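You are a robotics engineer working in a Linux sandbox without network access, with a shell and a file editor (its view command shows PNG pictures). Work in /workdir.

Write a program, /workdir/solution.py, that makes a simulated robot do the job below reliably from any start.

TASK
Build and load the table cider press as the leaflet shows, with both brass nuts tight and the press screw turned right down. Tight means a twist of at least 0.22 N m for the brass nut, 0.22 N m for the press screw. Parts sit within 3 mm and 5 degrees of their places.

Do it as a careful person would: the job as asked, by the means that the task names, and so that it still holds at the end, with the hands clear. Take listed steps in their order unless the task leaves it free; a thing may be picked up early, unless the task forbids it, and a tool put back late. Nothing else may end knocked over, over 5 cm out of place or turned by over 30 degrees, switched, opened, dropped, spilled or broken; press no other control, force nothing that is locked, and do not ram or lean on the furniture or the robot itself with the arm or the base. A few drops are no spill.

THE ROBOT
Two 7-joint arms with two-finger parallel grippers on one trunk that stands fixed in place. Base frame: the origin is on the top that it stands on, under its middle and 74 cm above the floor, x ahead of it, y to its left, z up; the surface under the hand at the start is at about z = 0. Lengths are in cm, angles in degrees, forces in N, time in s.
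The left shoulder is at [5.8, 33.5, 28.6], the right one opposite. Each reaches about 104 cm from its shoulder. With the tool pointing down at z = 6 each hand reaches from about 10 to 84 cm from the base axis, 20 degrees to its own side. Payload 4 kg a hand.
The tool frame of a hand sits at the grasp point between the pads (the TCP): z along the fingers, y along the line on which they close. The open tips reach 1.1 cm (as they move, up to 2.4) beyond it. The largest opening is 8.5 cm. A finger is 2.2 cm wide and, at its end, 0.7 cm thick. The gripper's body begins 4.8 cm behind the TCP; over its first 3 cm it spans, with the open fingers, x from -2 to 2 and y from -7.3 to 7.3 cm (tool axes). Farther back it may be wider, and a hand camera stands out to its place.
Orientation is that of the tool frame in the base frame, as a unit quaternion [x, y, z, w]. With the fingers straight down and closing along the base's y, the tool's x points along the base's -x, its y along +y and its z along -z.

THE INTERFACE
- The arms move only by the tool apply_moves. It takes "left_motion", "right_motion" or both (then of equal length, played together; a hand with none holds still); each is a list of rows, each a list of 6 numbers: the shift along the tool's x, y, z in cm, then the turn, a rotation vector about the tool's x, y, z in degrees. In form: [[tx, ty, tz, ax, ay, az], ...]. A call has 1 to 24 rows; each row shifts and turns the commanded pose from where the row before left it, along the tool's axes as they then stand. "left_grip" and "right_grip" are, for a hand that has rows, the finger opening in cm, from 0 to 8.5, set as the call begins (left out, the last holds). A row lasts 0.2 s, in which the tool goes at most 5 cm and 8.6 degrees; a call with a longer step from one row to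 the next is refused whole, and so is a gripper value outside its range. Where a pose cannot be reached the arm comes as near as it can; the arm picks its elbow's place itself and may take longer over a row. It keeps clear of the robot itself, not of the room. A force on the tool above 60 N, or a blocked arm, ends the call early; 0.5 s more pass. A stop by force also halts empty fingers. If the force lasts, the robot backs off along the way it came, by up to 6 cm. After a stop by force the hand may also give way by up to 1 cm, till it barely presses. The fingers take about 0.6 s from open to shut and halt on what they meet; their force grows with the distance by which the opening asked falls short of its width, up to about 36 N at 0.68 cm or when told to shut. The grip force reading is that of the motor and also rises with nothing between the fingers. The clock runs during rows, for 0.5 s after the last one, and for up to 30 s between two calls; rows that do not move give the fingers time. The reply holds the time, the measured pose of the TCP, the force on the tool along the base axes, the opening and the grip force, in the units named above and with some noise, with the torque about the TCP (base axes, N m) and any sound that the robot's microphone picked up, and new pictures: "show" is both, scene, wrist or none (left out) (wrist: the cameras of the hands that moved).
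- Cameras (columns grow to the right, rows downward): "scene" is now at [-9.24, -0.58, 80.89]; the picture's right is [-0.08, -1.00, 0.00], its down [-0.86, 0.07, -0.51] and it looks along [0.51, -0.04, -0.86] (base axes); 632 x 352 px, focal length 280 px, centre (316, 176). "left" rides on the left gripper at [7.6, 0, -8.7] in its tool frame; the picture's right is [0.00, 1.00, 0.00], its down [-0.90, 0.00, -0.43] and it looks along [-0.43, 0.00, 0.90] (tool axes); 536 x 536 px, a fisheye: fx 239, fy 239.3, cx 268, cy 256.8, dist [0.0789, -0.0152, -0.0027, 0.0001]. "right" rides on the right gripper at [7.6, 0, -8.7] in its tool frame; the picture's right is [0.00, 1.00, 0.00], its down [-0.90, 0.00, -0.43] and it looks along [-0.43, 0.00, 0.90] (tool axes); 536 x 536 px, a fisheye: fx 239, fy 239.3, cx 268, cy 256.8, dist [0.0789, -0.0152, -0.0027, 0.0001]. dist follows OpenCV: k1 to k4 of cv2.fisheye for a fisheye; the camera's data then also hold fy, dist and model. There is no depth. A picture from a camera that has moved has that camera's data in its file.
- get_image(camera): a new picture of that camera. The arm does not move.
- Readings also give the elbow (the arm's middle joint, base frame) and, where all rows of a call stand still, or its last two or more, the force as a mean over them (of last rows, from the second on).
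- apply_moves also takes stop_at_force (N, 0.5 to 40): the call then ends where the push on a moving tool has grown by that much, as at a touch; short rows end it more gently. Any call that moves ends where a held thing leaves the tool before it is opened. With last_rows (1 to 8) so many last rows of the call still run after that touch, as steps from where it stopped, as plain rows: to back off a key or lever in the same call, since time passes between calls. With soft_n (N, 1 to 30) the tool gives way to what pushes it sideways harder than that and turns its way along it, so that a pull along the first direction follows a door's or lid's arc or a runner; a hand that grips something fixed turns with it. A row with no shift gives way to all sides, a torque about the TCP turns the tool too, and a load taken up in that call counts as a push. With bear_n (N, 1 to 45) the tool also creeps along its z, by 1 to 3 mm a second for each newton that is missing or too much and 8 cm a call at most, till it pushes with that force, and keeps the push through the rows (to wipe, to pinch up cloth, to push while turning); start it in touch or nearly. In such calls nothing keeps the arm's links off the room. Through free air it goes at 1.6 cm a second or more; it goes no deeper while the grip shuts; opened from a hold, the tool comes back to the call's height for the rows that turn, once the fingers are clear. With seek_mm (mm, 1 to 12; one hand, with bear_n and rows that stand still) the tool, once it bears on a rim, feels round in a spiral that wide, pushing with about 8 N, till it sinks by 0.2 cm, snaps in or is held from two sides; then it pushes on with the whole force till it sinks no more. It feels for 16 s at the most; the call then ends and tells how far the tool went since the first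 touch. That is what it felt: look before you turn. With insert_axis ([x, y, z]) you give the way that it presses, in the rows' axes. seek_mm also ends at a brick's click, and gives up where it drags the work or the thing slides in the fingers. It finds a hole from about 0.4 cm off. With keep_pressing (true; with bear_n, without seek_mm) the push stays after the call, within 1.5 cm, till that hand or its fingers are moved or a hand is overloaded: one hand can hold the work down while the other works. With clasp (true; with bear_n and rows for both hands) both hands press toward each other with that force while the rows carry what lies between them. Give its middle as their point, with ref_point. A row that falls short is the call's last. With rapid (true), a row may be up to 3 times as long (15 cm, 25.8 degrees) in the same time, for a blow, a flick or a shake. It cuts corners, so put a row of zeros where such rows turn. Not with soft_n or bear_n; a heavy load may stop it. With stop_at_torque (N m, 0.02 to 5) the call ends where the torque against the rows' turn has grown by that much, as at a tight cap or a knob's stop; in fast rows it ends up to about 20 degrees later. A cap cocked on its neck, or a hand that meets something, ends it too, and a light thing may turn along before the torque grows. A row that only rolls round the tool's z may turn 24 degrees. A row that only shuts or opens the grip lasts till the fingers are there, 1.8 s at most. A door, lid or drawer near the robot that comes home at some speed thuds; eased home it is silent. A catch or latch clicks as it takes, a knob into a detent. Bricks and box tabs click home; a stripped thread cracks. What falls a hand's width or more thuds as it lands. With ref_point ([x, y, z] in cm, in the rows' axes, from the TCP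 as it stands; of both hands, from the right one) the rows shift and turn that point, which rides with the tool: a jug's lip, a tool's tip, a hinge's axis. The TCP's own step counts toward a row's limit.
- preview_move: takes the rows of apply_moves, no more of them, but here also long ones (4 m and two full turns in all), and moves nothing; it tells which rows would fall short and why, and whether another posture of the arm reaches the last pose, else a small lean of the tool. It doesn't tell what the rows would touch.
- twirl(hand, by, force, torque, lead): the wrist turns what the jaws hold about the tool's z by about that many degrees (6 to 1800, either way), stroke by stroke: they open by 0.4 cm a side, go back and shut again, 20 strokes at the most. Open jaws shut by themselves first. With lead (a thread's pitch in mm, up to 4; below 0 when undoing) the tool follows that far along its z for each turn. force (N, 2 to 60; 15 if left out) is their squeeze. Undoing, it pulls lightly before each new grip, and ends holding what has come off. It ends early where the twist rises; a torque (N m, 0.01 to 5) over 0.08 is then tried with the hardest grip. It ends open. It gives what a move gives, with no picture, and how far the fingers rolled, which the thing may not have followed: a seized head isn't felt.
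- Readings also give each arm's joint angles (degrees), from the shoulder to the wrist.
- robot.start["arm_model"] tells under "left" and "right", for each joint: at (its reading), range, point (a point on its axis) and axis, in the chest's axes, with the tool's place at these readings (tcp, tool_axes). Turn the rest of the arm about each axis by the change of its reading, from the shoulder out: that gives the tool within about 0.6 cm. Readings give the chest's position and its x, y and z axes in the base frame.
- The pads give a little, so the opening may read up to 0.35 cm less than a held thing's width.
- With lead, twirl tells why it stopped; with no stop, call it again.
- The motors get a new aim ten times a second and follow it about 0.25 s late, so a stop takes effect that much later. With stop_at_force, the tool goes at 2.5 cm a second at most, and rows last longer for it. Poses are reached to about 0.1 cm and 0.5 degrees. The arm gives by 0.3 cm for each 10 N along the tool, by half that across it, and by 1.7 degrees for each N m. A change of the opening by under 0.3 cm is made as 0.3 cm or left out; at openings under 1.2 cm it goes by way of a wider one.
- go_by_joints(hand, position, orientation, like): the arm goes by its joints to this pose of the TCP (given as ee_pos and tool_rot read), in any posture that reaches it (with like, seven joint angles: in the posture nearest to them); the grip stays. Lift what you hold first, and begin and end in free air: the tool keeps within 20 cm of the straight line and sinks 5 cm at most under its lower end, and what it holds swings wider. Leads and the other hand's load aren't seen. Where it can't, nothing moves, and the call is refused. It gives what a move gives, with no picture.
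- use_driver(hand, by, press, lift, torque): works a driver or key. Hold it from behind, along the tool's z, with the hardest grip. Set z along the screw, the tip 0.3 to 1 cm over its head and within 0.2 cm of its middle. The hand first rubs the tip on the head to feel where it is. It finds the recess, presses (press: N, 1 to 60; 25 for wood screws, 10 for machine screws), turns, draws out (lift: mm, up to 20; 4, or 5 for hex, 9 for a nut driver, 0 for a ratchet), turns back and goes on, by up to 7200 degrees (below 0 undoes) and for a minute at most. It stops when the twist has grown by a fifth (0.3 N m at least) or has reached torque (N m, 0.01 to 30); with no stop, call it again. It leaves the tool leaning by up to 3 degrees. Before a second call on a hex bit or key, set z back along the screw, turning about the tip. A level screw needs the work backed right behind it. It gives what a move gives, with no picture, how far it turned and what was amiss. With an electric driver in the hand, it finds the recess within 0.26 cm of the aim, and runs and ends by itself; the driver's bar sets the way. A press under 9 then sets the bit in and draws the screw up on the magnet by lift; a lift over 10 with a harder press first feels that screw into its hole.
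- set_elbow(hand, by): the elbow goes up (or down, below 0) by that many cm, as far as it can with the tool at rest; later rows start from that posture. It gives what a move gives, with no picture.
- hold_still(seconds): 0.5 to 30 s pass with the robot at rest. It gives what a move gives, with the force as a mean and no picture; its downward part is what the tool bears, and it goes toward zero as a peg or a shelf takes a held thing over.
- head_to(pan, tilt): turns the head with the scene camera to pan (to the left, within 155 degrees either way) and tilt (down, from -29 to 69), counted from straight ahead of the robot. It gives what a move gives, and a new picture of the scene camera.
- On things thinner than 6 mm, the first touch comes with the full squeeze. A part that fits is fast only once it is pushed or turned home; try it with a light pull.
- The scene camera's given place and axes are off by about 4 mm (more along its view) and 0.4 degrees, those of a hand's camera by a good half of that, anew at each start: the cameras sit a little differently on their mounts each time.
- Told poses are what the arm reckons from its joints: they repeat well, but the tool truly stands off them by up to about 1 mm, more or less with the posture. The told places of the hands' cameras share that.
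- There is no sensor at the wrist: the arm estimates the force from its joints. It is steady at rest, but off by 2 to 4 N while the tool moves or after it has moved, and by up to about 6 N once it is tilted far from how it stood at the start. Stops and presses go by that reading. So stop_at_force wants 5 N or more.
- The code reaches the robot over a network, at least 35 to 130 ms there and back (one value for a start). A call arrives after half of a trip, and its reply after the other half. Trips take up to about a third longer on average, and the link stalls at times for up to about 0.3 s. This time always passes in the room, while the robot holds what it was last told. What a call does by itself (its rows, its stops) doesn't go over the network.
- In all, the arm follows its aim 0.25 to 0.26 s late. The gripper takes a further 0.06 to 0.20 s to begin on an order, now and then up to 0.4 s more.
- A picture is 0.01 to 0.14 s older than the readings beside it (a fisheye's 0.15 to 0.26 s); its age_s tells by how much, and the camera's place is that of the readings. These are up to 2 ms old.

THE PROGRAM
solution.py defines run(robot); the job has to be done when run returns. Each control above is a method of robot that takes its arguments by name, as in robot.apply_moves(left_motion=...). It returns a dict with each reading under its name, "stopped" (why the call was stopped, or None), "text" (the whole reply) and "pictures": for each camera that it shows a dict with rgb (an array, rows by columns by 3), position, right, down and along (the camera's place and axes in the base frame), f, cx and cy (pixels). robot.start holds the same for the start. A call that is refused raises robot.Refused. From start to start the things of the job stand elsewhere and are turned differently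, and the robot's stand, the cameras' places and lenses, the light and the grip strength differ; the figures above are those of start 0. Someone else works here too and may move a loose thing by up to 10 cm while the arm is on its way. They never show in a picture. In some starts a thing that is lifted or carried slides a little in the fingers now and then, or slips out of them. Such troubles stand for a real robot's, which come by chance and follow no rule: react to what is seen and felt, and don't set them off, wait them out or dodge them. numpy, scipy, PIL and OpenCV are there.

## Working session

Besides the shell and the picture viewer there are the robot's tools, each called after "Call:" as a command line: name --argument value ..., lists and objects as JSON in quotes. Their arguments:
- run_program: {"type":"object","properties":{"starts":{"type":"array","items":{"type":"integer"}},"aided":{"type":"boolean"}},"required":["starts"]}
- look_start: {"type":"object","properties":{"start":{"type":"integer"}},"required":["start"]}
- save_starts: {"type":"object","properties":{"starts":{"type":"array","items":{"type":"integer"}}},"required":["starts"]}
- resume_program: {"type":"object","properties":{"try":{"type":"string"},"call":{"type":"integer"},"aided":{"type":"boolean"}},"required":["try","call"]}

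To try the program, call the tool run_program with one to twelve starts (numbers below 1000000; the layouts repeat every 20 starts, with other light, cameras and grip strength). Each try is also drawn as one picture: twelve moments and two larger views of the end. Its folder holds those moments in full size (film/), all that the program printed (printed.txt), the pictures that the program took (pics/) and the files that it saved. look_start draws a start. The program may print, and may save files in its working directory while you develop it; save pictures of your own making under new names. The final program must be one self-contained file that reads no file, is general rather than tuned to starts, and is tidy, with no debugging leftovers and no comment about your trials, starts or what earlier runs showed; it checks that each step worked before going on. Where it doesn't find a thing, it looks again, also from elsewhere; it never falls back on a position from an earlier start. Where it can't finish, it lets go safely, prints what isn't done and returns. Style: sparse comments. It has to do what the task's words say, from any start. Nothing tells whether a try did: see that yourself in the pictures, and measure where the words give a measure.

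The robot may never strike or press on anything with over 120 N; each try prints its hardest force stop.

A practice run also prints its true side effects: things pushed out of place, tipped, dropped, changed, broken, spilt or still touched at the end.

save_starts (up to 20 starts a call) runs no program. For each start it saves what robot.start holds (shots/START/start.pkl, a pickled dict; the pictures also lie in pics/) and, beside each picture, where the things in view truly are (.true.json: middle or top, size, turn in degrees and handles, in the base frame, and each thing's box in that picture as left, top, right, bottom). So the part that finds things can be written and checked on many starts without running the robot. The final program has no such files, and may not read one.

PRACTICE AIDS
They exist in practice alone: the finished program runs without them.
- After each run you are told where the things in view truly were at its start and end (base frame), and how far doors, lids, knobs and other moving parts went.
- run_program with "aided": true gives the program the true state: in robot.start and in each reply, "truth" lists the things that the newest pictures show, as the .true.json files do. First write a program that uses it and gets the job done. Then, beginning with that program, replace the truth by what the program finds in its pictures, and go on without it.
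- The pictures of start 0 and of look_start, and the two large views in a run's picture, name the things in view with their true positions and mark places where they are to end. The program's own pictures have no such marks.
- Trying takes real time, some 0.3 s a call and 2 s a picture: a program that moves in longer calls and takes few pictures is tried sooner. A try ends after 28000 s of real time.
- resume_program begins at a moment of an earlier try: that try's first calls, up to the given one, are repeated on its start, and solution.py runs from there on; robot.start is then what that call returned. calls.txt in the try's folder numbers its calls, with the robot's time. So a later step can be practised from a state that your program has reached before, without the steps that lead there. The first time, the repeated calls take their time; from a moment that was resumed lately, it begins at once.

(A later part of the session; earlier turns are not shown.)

```bash
cd /workdir; cat src/60_plan.py src/25_kit.py
```

```text
# ---------------------------------------------------------------- planning

PITCHES = np.array([0, 12, -12, 24, -24, 36, -36, 45, -45, 52, -52])
RISES = np.array([0, 0.2, 0.4, 0.6, 0.8, 1.1, 1.6, 2.3, 3.2, 4.3, 5.5, 7, 9, 11, 13])
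HOVER = 5
IDLE_ARM = Obstacle([Drum(9, -3, 50)])
Plan = collections.namedtuple('Plan', 'cost arm grasp seat')
Stroke = collections.namedtuple('Stroke', 'cost arm thing start end')


class Seat(Thing):
    """A pose that a part is to take, in the press or on a free spot."""

    def __init__(self, shape, T, on=None, entry=0, drop=0.2, cost=0):
        super().__init__(shape, T, on=on)
        self.entry, self.drop, self.cost = entry, drop, cost
        self.above = 11.5 if shape is STAVE and on else entry + 3.5


class Grasp:
    """A thing's pose in the tool frame, and the width between the jaws."""

    def __init__(self, thing, hold, width, cost=0):
        self.thing, self.hold, self.width, self.cost = thing, hold, width, cost

    def tool(self, T=None):
        return (self.thing.T if T is None else T) @ inverse(self.hold)


def tightness(gaps, radii):
    cost = 0.3 * (1 - gaps / (0.8 + 0.5 * radii)).clip(0) ** 2
    return np.where(gaps > 0.1 * radii, cost, np.inf).sum(-1)


class Planner:
    def __init__(self, world, arms):
        self.world, self.arms = world, arms
        self.unseen, self.failed = [Thing(Obstacle([Block(400, 400, 0, 26)]), pose())], []

    def obstacles(self, arm, *but):
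        idle = [Thing(IDLE_ARM, pose(at(other.park))) for other in self.arms if other is not arm]
        return Solids(self.world.without(arm.load, *but) + idle + self.unseen, bulk=True)

    def seats(self, step):
        """The places of a step that are still open, in every turn that the part may have. The staves next to
        the posts come first, as the fingers have room there only while the neighbours are missing."""
        anchor, base = self.world.all(step.on)[0], self.world.all(BASE)[0]
        filled = [thing.middle for thing in self.world.seated(step.shape)]
        seats = [Seat(step.shape, T @ turn, anchor, step.entry, step.drop)
                 for T in step.places for turn in alike(step.shape, step.turns)]
        seats = [seat for seat in seats if all(length(seat.middle - place) > 2.5 for place in filled)]
        return [seat for seat in seats if abs((seat.middle - at(base.T)) @ axis(base.T, 1)) < 2] or seats

    def spots(self, thing, stood):
        """Roomy places on the mat where a thing can be set down: best upright, else lying or as it is held."""
        shape, mat = thing.shape, self.world.all(MAT)[0]
        places = carry(mat.T, mesh(range(-42, 43, 3), range(-12, 13, 3), [MAT_TOP]))
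        others = Solids(self.world.without(thing, mat, *self.world.all(TABLE)), bulk=True)
        room = others.distance(places + UP / 2, 25) - shape.size
        costs = np.where(room > 1, 0.4 * (8 - room).clip(0) + 0.02 * length(places - thing.middle), np.inf)
        ways = [(rest @ T, lean(rest) / 7, 0.2) for rest in shape.rests[shape is SCREW:]
                for T in alike(shape, shape.turns if 45 < lean(rest) < 135 else 1)]
        ways += [(down((0, 0, 0), 0) @ thing.local, 40, 2.3)] * isinstance(thing.on, Arm)
        seats = [Seat(shape, stood, entry=4, drop=1.1)] * bool(shape is SCREW and lean(stood) < 45)
        for _ in range(6):
            best = costs.argmin()
            for (T, cost, drop), yaw in itertools.product(ways, range(0, 360, 30)):
                hull = carry(spin(yaw) @ T, shape.hull)
                foot = (hull.min(0) + hull.max(0)) / 2 * FLAT + hull.min(0) * UP
                seats.append(Seat(shape, moved(spin(yaw) @ T, places[best] - foot), drop=drop, cost=cost + costs[best]))
            costs[length(places - places[best]) < 7] = np.inf
        return seats

    def grasps(self, thing):
        """Ways to take a thing. Staves that lie come before those that stand, as they need more room in the ring."""
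        later = 8 * (thing.shape is STAVE and abs(thing.T[2, 2]) > 0.7)
        for point, angle, width, bite, cost in thing.shape.grips:
            site, across = carry(thing.T, point[None])[0], thing.T[:3, :3] @ heading(angle)
            for y in [across, -across] * bool(abs(across[2]) < 0.65):
                frame, z, tip = pose(site), unit(y * y[2] - UP), finger_tip(width)
                frame[:3, :3] = np.column_stack([np.cross(y, z), y, z])
                tools = frame @ pitch(PITCHES) @ pose((bite - tip) * UP)
                corners = carry(tools, mesh((-1.15, 1.15), (-width / 2 - 1.2, width / 2 + 1.2), [tip]))
                lifts = (self.world.floor(corners) + 0.13 - corners[..., 2]).max(-1).clip(0)
                for tool in raised(tools, lifts)[corners[..., 2].min(-1) + lifts < site[2] - 0.15]:
                    hold = inverse(tool) @ thing.T
                    unseen = carry(hold, thing.shape.middle[None])[0, 0] < -1.5
                    tried = sum(length(at(T) - at(tool)) < 1 and length(turn_of(inverse(T) @ tool)) < 20
                                for T in self.failed)
                    yield Grasp(thing, hold, width, cost + 3 * abs(y[2]) + 1.5 * unseen + 3 * tried + later)

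    def jaws(self, grasp, T, around, drop=0, slack=0):
        """The cost, the opening and the height at which the hand best comes to or leaves a thing at a pose."""
        line, itself = raised(grasp.tool(T), RISES), Solids([Thing(grasp.thing.shape, T)], bulk=True)
        shut = around.gaps(line, hand_spheres(grasp.width, grasp.width))
        choices = [(np.inf, grasp.width + 0.9, 0)]
        for gap, cost in (1.8, 0), (0.9, 0.6):
            hand = hand_spheres(grasp.width + gap, grasp.width)
            if itself.gaps(line, hand).min() > 0 and choices[-1][0] > cost:
                gaps = np.minimum.accumulate(np.minimum(shut, around.gaps(line, hand))[::-1])[::-1]
                costs = (cost + tightness(gaps + slack, hand[:, 3]) + 1.5 * RISES)[RISES <= drop]
                choices.append((costs.min(), grasp.width + gap, RISES[costs.argmin()]))
        return min(choices)

    def best(self, grasps, seats, arms, working):
        """The cheapest way to bring one of the things to one of the seats, or None."""
        if not grasps or not seats:
            return None
        holds = np.array([inverse(grasp.hold) for grasp in grasps])
        starts, ends = np.array([grasp.thing.T for grasp in grasps]) @ holds, np.array([seat.T for seat in seats])
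        i, j = np.nonzero(axis(holds, 2) @ ends[:, 2, :3].T < -0.55)
        basic = np.array([grasp.cost + 6 * (grasp.thing.trust < SURE) for grasp in grasps])[i] + \
            np.array([seat.cost for seat in seats])[j]
        costs = []
        for arm in arms:
            (taking, roll), (leaving, last) = arm.effort(starts, HOVER), arm.effort(ends[j] @ holds[i], seats[0].above)
            taking = np.zeros(1) if arm.load else taking + 0.003 * abs(roll - arm.roll)
            costs.append(basic + taking[i] + leaving + 0.003 * abs(last - roll[i]) + (arm is not working))
        around = functools.lru_cache(None)(self.obstacles)

        @functools.lru_cache(None)
        def take(arm, grasp):
            return 0 if arm.load else self.jaws(grasp, grasp.thing.T, around(arm, grasp.thing))[0]

        best, costs = Plan(np.inf, None, None, None), np.array(costs)
        for a, k in zip(*np.unravel_index(np.argsort(costs, None), costs.shape)):
            cost, arm, grasp, seat = costs[a, k], arms[a], grasps[i[k]], seats[j[k]]
            if cost >= best.cost - 0.3:
                break
            cost += take(arm, grasp)
            if cost < best.cost - 0.3:
                cost += self.jaws(grasp, seat.T, around(arm, grasp.thing), seat.drop)[0]
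                if cost < best.cost:
                    best = Plan(cost, arm, grasp, seat)
        return best if best.arm else None

    def fetch(self, step, things, arms, working):
        """A plan that seats one of the things or, failing that, sets one down where it is easier to take.
        One that blocks a seat comes first."""
        seats = self.seats(step)
        things = [thing for thing in things if any(length(seat.middle - thing.middle) < 2 for seat in seats)] or things
        plan = self.best([grasp for thing in things for grasp in self.grasps(thing)], seats, arms, working)
        if plan and plan.grasp.thing.trust >= SURE:
            return plan
        detours = [self.detour(step, thing, arms, working) for thing in things if thing.trust >= SURE or not plan]
        return min(filter(None, detours), key=first, default=plan)

    def detour(self, step, thing, arms, working):
        """A plan that sets the thing down, on a spot from which it can be seated or else set down more upright."""
        grasps, stood, plans = list(self.grasps(thing)), thing.T, []
        spots, next_spots = self.spots(thing, stood), self.spots(thing, stood)
        while len(plans) < 10 and (plan := self.best(grasps, spots, arms, working)):
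            thing.T = plan.seat.T
            there = list(self.grasps(thing))
            onward = (self.best(there, self.seats(step), self.arms, plan.arm)
                      or self.best(there, next_spots, self.arms, plan.arm))
            thing.T = stood
            if onward and onward.seat.on:
                return plan
            plans.append(plan._replace(cost=plan.cost + 20 + (onward.cost if onward else 50)))
            for spot in spots:
                if abs(np.diag(inverse(spot.T) @ plan.seat.T)).min() > 0.7:
                    spot.cost += 20 if length(spot.middle - plan.seat.middle) < 2 else 1
        return min(plans, key=first, default=None)

    def shove(self, step, thing):
        """A stroke of the shut fingers that pushes a thing to where it can be taken, or None."""
        stood, hull, middle, hand, strokes = thing.T, thing.hull, thing.middle, hand_spheres(0, 0), []
        others = Solids(self.world.without(thing), bulk=True)
        table = np.vstack([hull, self.world.all(MAT)[0].hull, *[arm.shoulder for arm in self.arms]])
        table = cv2.convexHull(np.float32(table[:, :2]))
        yaw, tilt = mesh(range(0, 360, 30), PITCHES[:7]).T
        tools = down((0, 0, 0), yaw) @ pitch(tilt) @ pose(-finger_tip(0) * UP)
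        tools = raised(tools, 0.15 + 1.15 * np.sin(np.radians(abs(tilt))))
        for way, far in itertools.product(heading(np.arange(0, 360, 15)), (4, 8)):
            line = np.outer(range(far + 1), way)
            gaps = others.distance(hull + line[:, None]).min(-1)
            off_table = cv2.pointPolygonTest(table, (middle + line[-1])[:2].tolist(), False) < 0
            if off_table or gaps.min() < min(gaps[0], 0) - 0.2:
                continue
            behind = ((middle - hull) @ way)[abs((hull - middle) @ np.cross(UP, way)) < 1.5].max() + 2
            line = middle * FLAT + np.outer(np.arange(far + 2) - behind, way)
            line[:, 2] = self.world.floor(line[:, None] + 1.4 * heading(np.arange(8) * 45)).max()
            thing.T = moved(stood, far * way)
            onward = line[0, 2] < middle[2] and self.detour(step, thing, self.arms, None)
            thing.T = stood
            for arm in self.arms * bool(onward):
                costs = arm.effort(moved(tools, line[[0, -1], None]), HOVER)[0].sum(0)
                around, itself = self.obstacles(arm, thing), Solids([thing], bulk=True)
                for i in np.argsort(costs)[:np.isfinite(costs).sum()]:
                    start, end = moved(tools[i], line[[0, -1]])
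                    path = np.vstack([raised(start, RISES), between(start, end), raised(end, RISES)])
                    cost = tightness(around.gaps(path, hand).min(0), hand[:, 3]) + costs[i] + onward.cost
                    if np.isfinite(cost) and itself.gaps(raised(start, RISES), hand).min() > 0.2:
                        strokes.append(Stroke(cost, arm, thing, start, end))
                        break
        return min(strokes, key=first, default=None)

    def vantage(self, arm, poses, costs):
        """The cheapest of the poses that is free and in reach, and its cost."""
        effort, roll = arm.effort(poses)
        costs, around = costs + effort + 0.004 * abs(roll - arm.roll), self.obstacles(arm)
        for i in np.argsort(costs)[:np.isfinite(costs).sum()]:
            if around.gaps(poses[i], arm.spheres(8.5)).min() > 2:
                return poses[i], costs[i]
        return None, np.inf

    def outlook(self, arm, place, height):
        """A pose from which the hand's camera looks down on a place."""
        yaw, tilt, back, rise = mesh(range(0, 360, 30), (0, 15, 30), (0, 6, 12, 18, 26, 34), (0, 5, 10, 16)).T
        eyes = place * FLAT + np.outer(height + rise, UP) + np.outer(back, arm.inward(down(place, 0)))
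        poses = down(eyes, yaw) @ pitch(tilt) @ pose(-CAMERA)
        return self.vantage(arm, poses, 0.15 * (back + rise) + 0.04 * angle_between(place - eyes, axis(poses, 2)))

    def peek(self, arm, grasp):
        """A pose on the way down to a grasp that clears all loose things and gives a view of the thing."""
        tool, place = grasp.tool(), grasp.thing.middle
        rise, back, pull = mesh((4, 7, 10, 14, 19, 25), (7, 3, 0, -4), (0, 6, 12)).T
        shifts = np.outer(rise, UP) - np.outer(back, unit(axis(tool, 0) * FLAT)) + np.outer(pull, arm.inward(tool))
        poses = moved(tool, shifts + HOVER * UP)
        aside = angle_between(place - at(poses @ pose(CAMERA)), axis(tool, 2))
        costs = np.where(aside < 33, 0.1 * (rise + pull - back) + 0.5 * (15.5 - at(poses)[:, 2]).clip(0), np.inf)
        return min(self.vantage(arm, poses, costs - 100), self.outlook(arm, place, 28), key=operator.itemgetter(1))[0]

    def route(self, arm, goal, opening):
        """Up, across and down again, as low as keeps clear of everything; the way is bent where it has to be."""
        ends, spheres, around = np.array([arm.T, goal]), arm.spheres(opening), self.obstacles(arm)
        hang = (at(ends)[:, 2:] - carry(ends, spheres[:, :3])[..., 2] + spheres[:, 3]).max()
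        near = np.minimum(around.gaps(ends, spheres).min(-1) - 0.2, 0.05)
        across = np.diff(at(ends), axis=0)[0] * FLAT

        def corners(height, bow):
            tops = []
            for end in ends:
                top = raised(end, max(height + hang, at(ends)[:, 2].max() * (height == 0), at(end)[2]) - at(end)[2])
                pulled = moved(top, np.outer(range(0, 30, 2), arm.inward(top)))
                tops.append(at(pulled[np.argmax(arm.posture(pulled)[1] > min(0.3, arm.posture(end)[1] - 0.01))]))
            return np.array([tops[0], (tops[0] + tops[1]) / 2 + bow * unit(np.cross(UP, across)), tops[1]])

        def judged(places):
            path = arm.sweep([at(ends[0]), *places, at(goal)], goal)
            away = length((at(path) - at(ends)[:, None]) * FLAT)
            turn = length(turn_of(inverse(ends)[:, None] @ path))
            margin = np.minimum((near[:, None] + 0.4 * away + 0.04 * turn).min(0), 2)
            spare = np.minimum(arm.posture(path)[1] + 0.7 - min(0, arm.posture(ends[0])[1]),
                               around.gaps(path, spheres).min(-1) - margin)
            return spare.min() + 0.02 * spare.clip(max=0).sum(), places, path

        heights = [0] * bool(length(across) < 13) + [13.5, 17, 20.5, 24, 29, 34]
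        ways = sorted(mesh(heights, (0, 10, -10, 20, -20)).tolist(), key=lambda way: way[0] + 0.6 * abs(way[1]))
        best, random = (-np.inf, None, None), np.random.default_rng(0)
        for way in ways + [None] * 200:
            places = corners(*way) if way else best[1] + random.normal(0, 3, (3, 3)) * (random.random((3, 1)) < 0.6)
            best = max(best, judged(places), key=first)
            if best[0] >= 0:
                break
        if best[0] < -1.5:
            raise Trouble('no free way for the hand')
        return best[2]


# ---------------------------------------------------------------- the kit

def grips(bearings, height, width, bite, radius=0, cost=0):
    return [(radius * heading(a) + height * UP, a, width, bite, cost) for a in np.array(bearings, float)]


MAT_TOP, STICK_TOP, POST = 1.2, 2.0, 11.0
SLOTS, SLOT_PLAY = spin(np.arange(10) * 36) @ pose((6.6, 0, 0)), 0.07
ROUND = np.arange(0, 180, 15)

POSTS = [Drum(0.77, 1.8, 15.6, 'steel', x=x) for x in (-POST, POST)]
STUDS = [Drum(0.36, 15.6, 20.1, 'steel', x=x) for x in (-POST, POST)]
TRAY = [Drum(9.23, 1.8, 3.92, 'red', bore=8.78), Drum(8.78, 1.8, 2.4), Block(25.6, 17, 0, 1.7, 'wood')]
BASE = Shape('base', TRAY + POSTS + STUDS, 0.7, turns=2,
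             bulk=TRAY + POSTS + STUDS + [Drum(5.35, 2.4, 2.95), Block(3, 25, 1.8, 3.5)])
MAT = Shape('mat', [Block(93.7, 35, 0.95, 1.05, 'teal')], 2, bulk=[Block(93.7, 35, 0, MAT_TOP)], turns=2)
RACK = Shape('rack', [Block(27.1, 2.77, 0, 2.05, 'wood')], 0.8, count=2, turns=2,
             marks=[mark(Block(3.17, 1.05, 0, 2.05, x=5.12 * i), 0.6) for i in range(-2, 3)])
STICK = Obstacle([Block(10, 0.9, MAT_TOP, STICK_TOP)])
HOLDER = Shape('screw holder', [Block(3.38, 3.38, 0, 3.92, 'wood')], 0.4, turns=4,
               marks=[mark(Drum(0.66, 0, 3.92), 0.4)])

RING = Shape('foot ring', [Drum(7.99, 0, 2.14, 'black', bore=5.69)], 0.7, turns=10,
             marks=[mark(Block(0.95, 3.06, 0, 2.14), 0.6, T) for T in SLOTS],
             grips=grips(range(18, 360, 36), 1.65, 2.39, 0.55, 6.87))
STAVE = Shape('stave', [Block(0.91, 3, 0.17, 9.83, 'pale')], 0.3, bulk=[Block(0.9, 3, 0, 10)], count=10, turns=2,
              rests=[(0, 0, 0), (0, 90, 0), (90, 0, 0)],
              grips=[(z * UP, a, width, 1, z == 5) for z in (1, 5, 9) for a, width in ((0, 0.92), (90, 3))])
HOOP = Shape('top hoop', [Drum(7.8, 0, 1.97, 'red', bore=6.11)], 0.7,
             grips=grips(range(0, 360, 15), 1.3, 1.76, 0.65, 6.97))
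BAG = Shape('pulp bag', [Drum(5.35, 0.33, 5.1, 'pale'), Drum(0.96, 6, 7.86, 'pale')], 0.6,
            bulk=[Drum(5.5, 0, 6), Drum(1.05, 6, 7.9)], grips=grips(ROUND, 7, 2.09, 0.65))
PLATE = Shape('pressing plate', [Drum(5.88, 0, 1.4, 'wood'), Drum(2.06, 2, 3.6, 'black')], 0.5,
              bulk=[Drum(5.9, 0, 2), Drum(2.06, 2, 3.9)], grips=grips(ROUND, 3.1, 4.12, 0.7))
BEAM = Shape('beam', [Block(25.34, 3.39, 0, 1.84, 'red')], 0.5, bulk=[Block(25.4, 3.4, 0, 2)], turns=2,
             marks=[mark(Drum(r, 0, 1.84, x=x), 0.2) for r, x in ((0.41, -POST), (0.6, 0), (0.41, POST))],
             grips=[(np.array([x, 0, 1]), 90, 3.4, 0.7, abs(x)) for x in (0, -3, 3)])
WASHER = Shape('washer', [Drum(1.32, 0.1, 0.38, 'steel', bore=0.385)], 0.2, count=2,
               bulk=[Drum(1.3, 0, 0.4, bore=0.45)], grips=grips(ROUND, 0.2, 2.6, 0.55))
NUT = Shape('brass nut', [Drum(1.625, 0.6, 1.76, 'brass', bore=0.44, lobes=0.174),
                          Drum(0.88, 0, 0.6, 'brass', bore=0.42)], 0.2,
            count=2, turns=6, rests=[(0, 0, 0), (90, 0, 0), (180, 0, 0)],
            marks=[mark(Drum(0.42, 0, 0), 0.2, pitch(180))],
            grips=grips((30, 90, 150), 1, 2.93, 0.65) + grips((0, 60, 120), 1, 3.2, 0.65, cost=2))
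COLLAR = Shape('collar', [Drum(0.88, 0, 1.2, 'brass')], 0.15)
OVERTURN = pose(2.36 * UP, (180, 0, 0))  # leaves a nut's body as it is, with the collar on the other side
SCREW = Shape('press screw', [Drum(2.72, 7.72, 9.24, 'black', lobes=0.29), Drum(1.1, 6.88, 7.72),
                              Drum(0.46, 0, 6.88, 'steel')], 0.3, turns=6, rests=[(0, 0, 0), (76, 0, 0)],
              bulk=[Drum(2.78, 7.7, 9.27), Drum(1.1, 6.9, 7.7), Drum(0.5, 0, 6.9)],
              grips=grips(ROUND, 8.5, 5.56, 0.8) + grips(ROUND, 5.5, 1, 0.9, cost=3))

FIXTURES = BASE, RACK, HOLDER
PARTS = RING, HOOP, BAG, PLATE, BEAM, STAVE, SCREW, NUT, WASHER

# A step names the part, what takes it and where, how far above that it enters and from how high it may be let go.
Step = collections.namedtuple('Step', 'shape on places turns entry drop')
STEPS = [Step(RING, BASE, [pose(2.4 * UP)], 10, 1.5, 0.8),
         Step(STAVE, RING, SLOTS, 2, 2.2, 0.6),
         Step(HOOP, BASE, [pose(10.8 * UP)], 24, 1.6, 0.2),
         Step(BAG, BASE, [pose(2.95 * UP)], 24, 9.85, 0.2),
         Step(PLATE, BASE, [pose(8.95 * UP)], 24, 3.85, 0.2),
         Step(BEAM, BASE, [pose(15.6 * UP)], 2, 4.5, 0.2),
         Step(WASHER, BASE, pose([(-POST, 0, 17.6), (POST, 0, 17.6)]), 24, 2.5, 1.1),
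         Step(NUT, BASE, pose([(-POST, 0, 18.7), (POST, 0, 18.7)]), 24, 1.4, 0.2),
         Step(SCREW, BEAM, [pose(-1.8 * UP)], 24, 3.8, 1.1)]

# The pitch (mm) of a thread, and the height over the base at which its part is home.
THREADS = {NUT: (1.25, 18), SCREW: (1.7, 12.8)}
TORQUE = 0.4


def alike(shape, turns):
    poses = list(spin(np.arange(turns) * 360 / turns))
    return poses + [T @ pose(10 * UP, (180, 0, 0)) for T in poses if shape is STAVE]
```

```bash
cd /workdir; cat src/40_world.py src/50_arm.py
```

```text
# ---------------------------------------------------------------- what stands where

TABLE = Obstacle([Block(400, 400, -10, 0)])
MAST = Obstacle([Drum(4.8, 0, 5), Drum(3.1, 5, 10), Block(16, 5, 9.7, 12), Drum(1.7, 12, 80)])
COLUMN = Obstacle([Drum(4.6, 0, 22), Drum(6, 22, 36)], bulk=[Drum(5.6, 0, 22), Drum(6.8, 22, 36)])
WORKSPACE = np.array([48, -2]), 58
SURE, LIKELY = 0.47, 0.3
CLOSE = (6, 4, 3, 2, 1.5, 1)
trust = operator.attrgetter('trust')


def floors_for(shape):
    return [STICK_TOP] * (shape is WASHER) + [MAT_TOP] + [0] * (shape in PARTS)


class World:
    def __init__(self, shoulders):
        self.things = [Thing(TABLE, pose()), Thing(MAST, pose())] + [Thing(COLUMN, pose(p * FLAT)) for p in shoulders]
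        self.misses, self.leaflet = [], np.zeros((1, 2), np.float32)

    def all(self, shape):
        return [thing for thing in self.things if thing.shape is shape]

    def loose(self, shape):
        return [thing for thing in self.all(shape) if not thing.on]

    def seated(self, shape):
        return [thing for thing in self.all(shape) if isinstance(thing.on, Thing)]

    def missing(self, shapes):
        return [shape for shape in shapes if sum(thing.trust >= SURE for thing in self.all(shape)) < shape.count]

    def without(self, *things):
        return [thing for thing in self.things if thing not in things]

    def floor(self, points):
        """The height of the mat or the table under the points."""
        on_mat = [(abs(carry(inverse(mat.T), points)) < MAT.hull.max(0))[..., :2].all(-1) for mat in self.all(MAT)]
        return MAT_TOP * on_mat[0] if on_mat else np.full(points.shape[:-1], MAT_TOP)

    def floors_under(self, thing):
        floors = set(self.floor(thing.hull))
        return list(floors) + [STICK_TOP] * (thing.shape is WASHER and MAT_TOP in floors)

    def taken(self, thing, least=0):
        """Whether much of the thing lies inside others that are trusted at least so much."""
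        core = carry(thing.T, thing.shape.patches[:, 0] - 0.12 * thing.shape.patches[:, 1])
        others = [other for other in self.without(thing) if other.shape not in (TABLE, MAT) and other.trust >= least]
        return (Solids(others, bulk=True).distance(core) < 0.1).mean() > 0.4

    def credit(self, thing):
        """A find counts for less far from the mat, in the leaflet's drawings and where the hand found nothing."""
        misses = sum(shape is thing.shape and length(place - thing.middle) < 2 for shape, place in self.misses)
        away = Solids(self.all(MAT), bulk=True).distance(thing.middle * FLAT, 40) if self.all(MAT) else 0
        drawn = cv2.pointPolygonTest(self.leaflet, thing.middle[:2].tolist(), False) > 0
        return 0.85 ** misses * np.interp(away, [12, 40], [1, 0.6]) * (not drawn)

    def laid(self, thing):
        """The thing set flat on the nearest floor."""
        up, middle = thing.T[2, :3], pose(thing.shape.middle)
        i = abs(up).argmax()
        T = turned(thing.T @ middle, swing(axis(thing.T, i) * np.sign(up[i]), UP)) @ inverse(middle)
        rise = np.array(self.floors_under(thing)) - carry(T, thing.shape.hull)[:, 2].min()
        return Thing(thing.shape, raised(T, rise[abs(rise).argmin()]), flat=True)

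    def refit(self, thing, views, reaches=(3, 2, 1.5, 1)):
        """Corrects a known pose. Tells how well the views bear it out, or None if they hide the thing."""
        views, others = best_views(views, thing.middle), self.without(thing)
        if not views:
            return None
        fit(thing, views, others, [0.3, 0.3, 0, 0, 0, 4] if thing.flat else [0.1, 0.1, 0.04, 0.7, 0.7, 2],
            reaches=reaches)
        return proof(thing, views, others)

    def track(self, thing, views, spread):
        """Looks for a known thing within a spread of its pose. Tells how well the views bear it out there."""
        others = [other for other in self.without(thing) if other.on is not thing]
        search(thing, views[:3], others, spread, thing.T, 1500)
        fit(thing, views, self.without(thing), np.multiply(spread, 0.3), thing.T)
        return proof(thing, views, self.without(thing)) or 0

    def follow_ring(self, views, wide=1):
        """The foot ring is free to slide and turn. Its staves show where it is when they hide the ring itself."""
        (ring,), staves = self.all(RING), self.seated(STAVE)
        search(ring, views, self.without(ring), wide * np.array([0.2, 0.2, 0, 0, 0, 3]), None, 200 * wide ** 2, staves)
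        fit(ring, views, self.without(ring), [0.15, 0.15, 0.15, 0, 0, 2], reaches=CLOSE[1:], riders=staves)

    def locate(self, thing, views, askew=False):
        """Corrects a rough pose, that may be far askew or overturned. Tells how well the views bear it out."""
        views, new = best_views(views, thing.middle), thing not in self.things
        others = [other for other in self.without(thing) if other.trust >= SURE]

        def with_collar(nut):
            found = proof(Thing(COLLAR, nut.T), views, others + [nut])
            buried = Solids(others, bulk=True).distance(carry(nut.T, np.array([[0.65, 0, 0.3]])))[0] < 0
            return nut.trust + 0.4 * (0.25 if found is None else found) - buried

        best = Thing(thing.shape, thing.T, trust=0)
        if views:
            best = self.settle(best, views, others, askew, new)
        if thing.shape is NUT and best.trust > 0.2:
            best = max(best, self.settle(Thing(NUT, best.T @ OVERTURN), views, others, askew, new), key=with_collar)
        thing.T, thing.flat, thing.trust = best.T, best.flat, best.trust * self.credit(best)
        return thing.trust

    def settle(self, thing, views, others, askew, new):
        """The thing fitted freely or, where that is about as good, flat on the floor."""
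        if askew or thing.shape is RING:
            yaw = 180 / thing.shape.turns if thing.shape.turns > 4 else 6
            spread = [0.4, 0.4, 0.4 * askew, 11 * askew, 11 * askew, yaw]
            search(thing, views[:3], others, spread, thing.T @ pose(thing.shape.middle), 1000 if askew else 200)
        fit(thing, views, others, [0.3, 0.3, 0.2, 2, 2, 8], reaches=(4, 3, 2, 1.5, 1))
        flat, sunk = self.laid(thing), max(0, self.floor(thing.hull).min() - thing.hull[:, 2].min())
        thing.trust = (proof(thing, views, others, new) or 0) * np.interp(sunk, [0.3, 0.6], [1, 0.7])
        thing.T = raised(thing.T, sunk)
        if thing.shape in FIXTURES or length(flat.hull - thing.hull).max() < 0.9:
            fit(flat, views, others, [0.3, 0.3, 0, 0, 0, 4])
            flat.trust = proof(flat, views, others, new) or 0
            if thing.shape in FIXTURES or flat.trust > thing.trust - 0.05:
                return flat
        return thing

    def find(self, shape, views, region):
        """Adds those things of a shape that are missing and that the views show. Doubtful ones stand in for
        missing ones until those are found."""
        doubtful = []
        for rest, floor in itertools.product(shape.rests, floors_for(shape)):
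            while self.missing([shape]) and self.scan(shape, rest, floor, views, region, doubtful):
                pass
        tries = 4 * (shape in PARTS)
        for thing in sorted(doubtful, key=trust)[::-1] * bool(self.missing([shape])):
            if tries and not self.taken(thing):
                tries, other = tries - 1, Thing(shape, thing.T)
                if self.locate(other, views, askew=True) > thing.trust + 0.03:
                    thing = other
            if thing.trust > LIKELY and not self.taken(thing):
                self.things.append(thing)
        if shape in PARTS and self.missing([shape]):
            self.find_strays(shape, views, region)
        keep = shape.count + bool(self.missing([shape]))
        self.things = self.without(*sorted(self.all(shape), key=trust)[:-keep])
        if shape is WASHER:
            self.add_stick()

    def find_strays(self, shape, views, region):
        sure = [thing for thing in self.things if thing.trust >= SURE]
        for view in views:
            view.explain(sure)
        for T in stray_poses(shape, views, sure, region):
            thing = Thing(shape, T, trust=0)
            if self.locate(thing, views, askew=True) > LIKELY and not self.taken(thing, thing.trust):
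                self.add(thing)
            if not self.missing([shape]):
                break

    def add(self, thing):
        self.things.append(thing)
        self.things = [other for other in self.things if other.trust >= min(SURE, thing.trust) or not self.taken(other)]

    def strike(self, thing):
        self.things.remove(thing)
        self.misses.append((thing.shape, thing.middle))

    def add_stick(self):
        for a, b in itertools.combinations([w.middle for w in self.loose(WASHER) if w.middle[2] > STICK_TOP], 2):
            if abs(length(b - a) - 6) < 1 and not self.all(STICK):
                self.things.append(Thing(STICK, level((a + b) / 2 * FLAT, bearing(b - a))))

    def review(self, views, region):
        """Brings what stands in a region up to date."""
        gone = []
        for thing in [thing for shape in FIXTURES + PARTS for thing in self.loose(shape)]:
            if (abs(thing.middle[:2] - region[0]) < region[1]).all():
                score = self.refit(thing, views)
                if thing.shape is BASE and score is not None and score < SURE:
                    score = self.track(thing, best_views(views, thing.middle), [1.5, 1.5, 0, 0, 0, 8])
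                if score is not None and score < min(LIKELY, 0.7 * thing.trust):
                    gone.append(thing)
        base, = self.all(BASE)
        self.things = self.without(*gone)
        if base in gone:
            self.follow_base(base, views, region)
        for shape in self.missing(FIXTURES[1:] + PARTS):
            if shape in PARTS or any(thing.shape is shape for thing in gone):
                self.find(shape, views, region)

    def follow_base(self, base, views, region):
        """Finds the base where it has gone to, with all that is built on it."""
        alone = World([])
        alone.things += self.all(MAT)
        alone.find(BASE, views, region)
        for found in sorted(alone.all(BASE), key=trust)[-1:]:
            base.T = found.T @ spin(180 * (axis(found.T, 0) @ axis(base.T, 0) < 0))
        self.things.append(base)

    def scan(self, shape, rest, floor, views, region, doubtful):
        """Tries the likeliest places of one way to rest. Tells whether that gave a sure find."""
        sure = [thing for thing in self.things if thing.trust >= SURE]
        for view in views:
            view.explain(sure)
        failures, found = 0, False
        for T in likely_poses(shape, rest, floor, views, region):
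            thing = Thing(shape, T, trust=0)
            if failures > 3 or not self.missing([shape]):
                break
            if floor in self.floors_under(thing) and self.credit(thing) and not self.taken(thing, SURE):
                if self.locate(thing, views) < SURE:
                    doubtful.append(thing)
                    failures += 1
                elif not self.taken(thing, SURE):
                    self.add(thing)
                    found = True
        return found

    def find_mat(self, views, region):
        plan = Map(views, MAT_TOP, 2, ['teal'], region)
        inside = mesh(*[np.arange(-half, half, 0.5) for half in MAT.hull.max(0)[:2]], [0])
        cover = np.array([plan.spread(plan.tints['teal'], carry(spin(yaw), inside), 1) for yaw in range(180)])
        yaw, row, column = np.unravel_index(cover.argmax(), cover.shape)
        mat = Thing(MAT, level(plan.place([column, row]) * FLAT, yaw), flat=True)
        fit(mat, views, self.without(*self.all(MAT)), [0.5, 0.5, 0, 0, 0, 1], reaches=(6, 4, 3, 2))
        self.things = self.without(*self.all(MAT)) + [mat]

    def fence_leaflet(self, views, region):
        """Puts walls round the large white sheet, as it shows on the table."""
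        plan = Map(views, 0, 2, ['white'], region)
        pixels = np.argwhere(plan.tints['white'] > 0.4)
        pixels = pixels[Solids(self.without(*self.all(TABLE)), bulk=True).distance(plan.place(pixels[:, ::-1])) > 2]
        mask = np.zeros(plan.field.shape, np.uint8)
        mask[tuple(pixels.T)] = 1
        for how, size in (cv2.MORPH_OPEN, 2), (cv2.MORPH_CLOSE, 9), (cv2.MORPH_OPEN, 9):
            mask = cv2.morphologyEx(mask, how, np.ones((size, size)))
        outlines = cv2.findContours(mask, cv2.RETR_EXTERNAL, cv2.CHAIN_APPROX_SIMPLE)[0]
        for outline in sorted(outlines, key=cv2.contourArea)[-1:]:
            corners = plan.place(cv2.approxPolyDP(cv2.convexHull(outline), 2, True)[:, 0])
            self.leaflet = corners[:, :2].astype(np.float32)
            for a, b in zip(corners, np.roll(corners, 1, 0)):
                wall = Obstacle([Block(0.1, 0.1, -1, 0)], bulk=[Block(length(b - a), 1, 0, 26)])
                self.things.append(Thing(wall, level((a + b) / 2, bearing(b - a))))


# ---------------------------------------------------------------- arms

STILL = np.zeros(6)
TOUCH = 6.5
CAMERA = np.array([7.6, 0, -8.7])


class Arm:
    """One arm with its hand. T is the tool's measured pose, and every move is reckoned from it."""

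    def __init__(self, robot, side):
        self.robot, self.side, self.reading = robot, side, robot.start
        self.mount, self.load, self.width = np.zeros(6), None, 0
        model = robot.start['arm_model'][side]
        points = np.vstack([model['point'], model['tcp']]) + robot.start['chest position']
        axes, links = np.array(model['axis']), np.diff(points[[1, 3, 5, 7]], axis=0)
        self.shoulder = np.r_[points[0, :2], points[1, 2]]
        self.upper, self.fore, self.hand = length(links)
        self.sense = np.sign(axes[6] @ links[2])
        self.park = self.upright(self.shoulder + [24, 20 * np.sign(self.shoulder[1]), 9], 0)

    @property
    def T(self):
        turn = Rotation.from_quat(self.reading[self.side + '_tool_rot']).as_rotvec(degrees=True)
        return pose(self.reading[self.side + '_ee_pos'], turn)

    @property
    def opening(self):
        return self.reading[self.side + '_opening']

    @property
    def roll(self):
        return self.sense * self.reading[self.side + '_joint angles'][6]

    @property
    def holding(self):
        return self.load is not None and self.opening > self.width - 0.55

    def posture(self, T):
        """Joint angles with the elbow on top, and how far (cm) the pose lies inside the arm's reach."""
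        z = axis(T, 2)
        span = at(T) - self.hand * z - self.shoulder
        far, out = length(span), heading(bearing(span))
        reach = np.clip(far, self.upper - self.fore + 0.1, self.upper + self.fore - 0.1)
        bend = np.arccos((reach ** 2 - self.upper ** 2 - self.fore ** 2) / (2 * self.upper * self.fore))
        rise = np.radians(angle_between(span, UP)) - np.arcsin(self.fore * np.sin(bend) / reach)
        fore = np.sin(rise + bend)[..., None] * out + np.cos(rise + bend)[..., None] * UP
        hinge, wrist = np.cross(UP, out), unit(np.cross(fore, z))

        def round_about(a, b, c):
            return np.degrees(np.arctan2((np.cross(a, b) * c).sum(-1), (a * b).sum(-1)))

        q = np.stack([bearing(span), np.degrees(rise), 0 * far, np.degrees(bend), round_about(hinge, wrist, fore),
                      angle_between(fore, z), round_about(-wrist, axis(T, 1), z)], -1)
        by_mast = self.shoulder + out * np.clip(-out @ self.shoulder, 0, length(span * FLAT))[..., None]
        room = np.min([far - 25.5, self.upper + self.fore - 1.2 - far, length(span * FLAT) - 12,
                       (112 - q[..., 5]) / 4, (q[..., 5] - 10) / 4, (135 - abs(q[..., 4])) / 4,
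                       (112 - abs(q[..., 0])) / 4, length(by_mast * FLAT) - 9.5], 0)
        return q, room

    def effort(self, T, rise=0):
        """What it costs to work at these poses and so far above them, and the last joint's angle there."""
        (q, room), (higher, room_above) = self.posture(T), self.posture(raised(T, rise))
        room, roll = np.minimum(room, room_above), np.maximum(abs(q[..., 6]), abs(higher[..., 6]))
        tilt = 180 - lean(T)
        cost = 0.04 * tilt + 0.3 * (4 - room).clip(0) + 0.03 * (roll - 125).clip(0)
        return np.where((room > 0) & (roll < 155) & (tilt < 56), cost, np.inf), q[..., 6]

    def upright(self, place, roll):
        """The tool pointing down at a place, with the last joint at an angle."""
        return down(place, self.posture(down(place, 0))[0][6] - roll)

    def inward(self, T):
        """The level direction in which the wrist comes to the middle of its reach."""
        span = (at(T) - self.hand * axis(T, 2) - self.shoulder) * FLAT
        return unit(span) * np.sign(42 - length(span))[..., None]

    def sweep(self, places, goal):
        """Poses along a line of places; the tool turns between the second and the last but one of them, the
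        way round that keeps the last joint off its stops."""
        start = self.T
        leans = [swing(-UP, axis(T, 2)) for T in (start, goal)]
        yaws = [bearing(axis(turned(T, -s), 0)) for T, s in zip((start, goal), leans)]
        q0, q1 = self.posture(start)[0], self.posture(goal)[0]
        q0[6] = self.roll + wrap(q0[6] - self.roll)
        expected = (q1 - q0)[0] - (q1 - q0)[6]
        yaw = expected + wrap(yaws[1] - yaws[0] - expected)
        places = np.array(places)
        gaps = length(np.diff(places, axis=0))
        share = np.r_[0, gaps[1:-1] + 1e-3, 0]
        share /= share.sum()
        cost = np.maximum(gaps, share * (abs(yaw) + length(leans[1] - leans[0])) / 4) + 1e-6
        knots = np.r_[0, np.cumsum(cost)]
        s = np.unique(np.r_[np.linspace(0, knots[-1], int(knots[-1] / 1.5) + 2), knots])
        part = np.interp(s, knots, np.r_[0, np.cumsum(share)])
        line = np.stack([np.interp(s, knots, c) for c in places.T], -1)
        path = turned(down(line, yaws[0] + part * yaw), leans[0] + part[:, None] * (leans[1] - leans[0]))
        rolls = np.unwrap(np.r_[q0[6], self.posture(path)[0][:, 6]], period=360)[1:]
        limit = max(160, abs(rolls[0]))
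        return path @ spin(rolls.clip(-limit, limit) - rolls)

    def call(self, control, **options):
        self.reading = getattr(self.robot, control)(**options)
        if self.load and not self.holding:
            raise Trouble(f'the {self.load.shape.name} slipped out', self.load.middle)
        return self.reading['stopped']

    def send(self, rows, grip=None, **options):
        options[self.side + '_motion'] = np.array(rows, float).tolist()
        if grip is not None:
            options[self.side + '_grip'] = float(np.clip(grip, 0, 8.5))
        return self.call('apply_moves', **options)

    def follow(self, path, step, grip=None, **options):
        """Runs along the poses for as long as the arm keeps to them, slower at the ends and round corners.
        Tells why, if it was stopped on the way."""
        steps = inverse(path[:-1]) @ path[1:]
        turns, shifts = turn_of(steps), length(at(steps))
        spans = np.maximum(shifts / step, length(turns) / 8.2) + 1e-9
        knots = np.r_[0, np.cumsum(spans)]
        if step > 1:
            ways, kept = np.diff(at(path), axis=0), shifts > 0.01
            bends = knots[1:][kept][:-1][angle_between(ways[kept][:-1], ways[kept][1:]) > 30]
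            away = abs(knots[1:] - spans / 2 - np.r_[0, bends, knots[-1]][:, None]).min(0)
            knots = np.r_[0, np.cumsum(spans / np.minimum(0.3 + 0.6 * away, 1))]
        s = np.linspace(0, knots[-1], int(knots[-1]) + 2)
        i = np.minimum(np.searchsorted(knots, s, 'right') - 1, len(steps) - 1)
        part = ((s - knots[i]) / (knots[i + 1] - knots[i]))[:, None]
        poses = path[i] @ pose(at(steps)[i] * part, turns[i] * part)
        steps = inverse(poses[:-1]) @ poses[1:]
        rows = np.hstack([at(steps), turn_of(steps)])
        for done in range(0, len(rows), 24):
            if done and self.off(poses[done]) > 1.5:
                break
            stopped = self.send(rows[done:done + 24], grip, **options)
            if stopped:
                return stopped
        return None

    def line(self, goal, step=3, **options):
        return self.follow(between(self.T, goal), step, **options)

    def feel(self, goal, step):
        """Goes to the goal unless something is in the way; a stop counts once it comes twice at one place."""
        for _ in range(4):
            before = at(self.T)
            if not self.line(goal, step, stop_at_force=TOUCH):
                return True
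            if length(at(self.T) - before) < 0.12 or length(at(self.T) - at(goal)) < 0.3:
                break
            step = min(step, 0.2)
        return False

    def off(self, goal):
        error = inverse(goal) @ self.T
        return max(length(at(error)), length(turn_of(error)) / 5)

    def grip(self, opening):
        self.send([STILL], opening)

    def look(self):
        self.send([STILL] * 2, show='wrist')
        return View(self.reading['pictures'][self.side], self.mount, self.T, self.opening)

    def mind_elbow(self):
        q = self.posture(self.T)[0]
        wanted = self.shoulder + self.upper * axis(spin(q[0]) @ pitch(q[1]), 2)
        if length(wanted - self.reading[self.side + '_elbow']) > 7:
            self.call('set_elbow', hand=self.side, by=20)

    def spheres(self, opening):
        """The hand and what it holds."""
        hand = hand_spheres(opening, min(opening, self.opening))
        if not self.load:
            return hand
        return np.vstack([hand, np.insert(carry(self.load.local, self.load.shape.hull), 3, 0, 1)])
```

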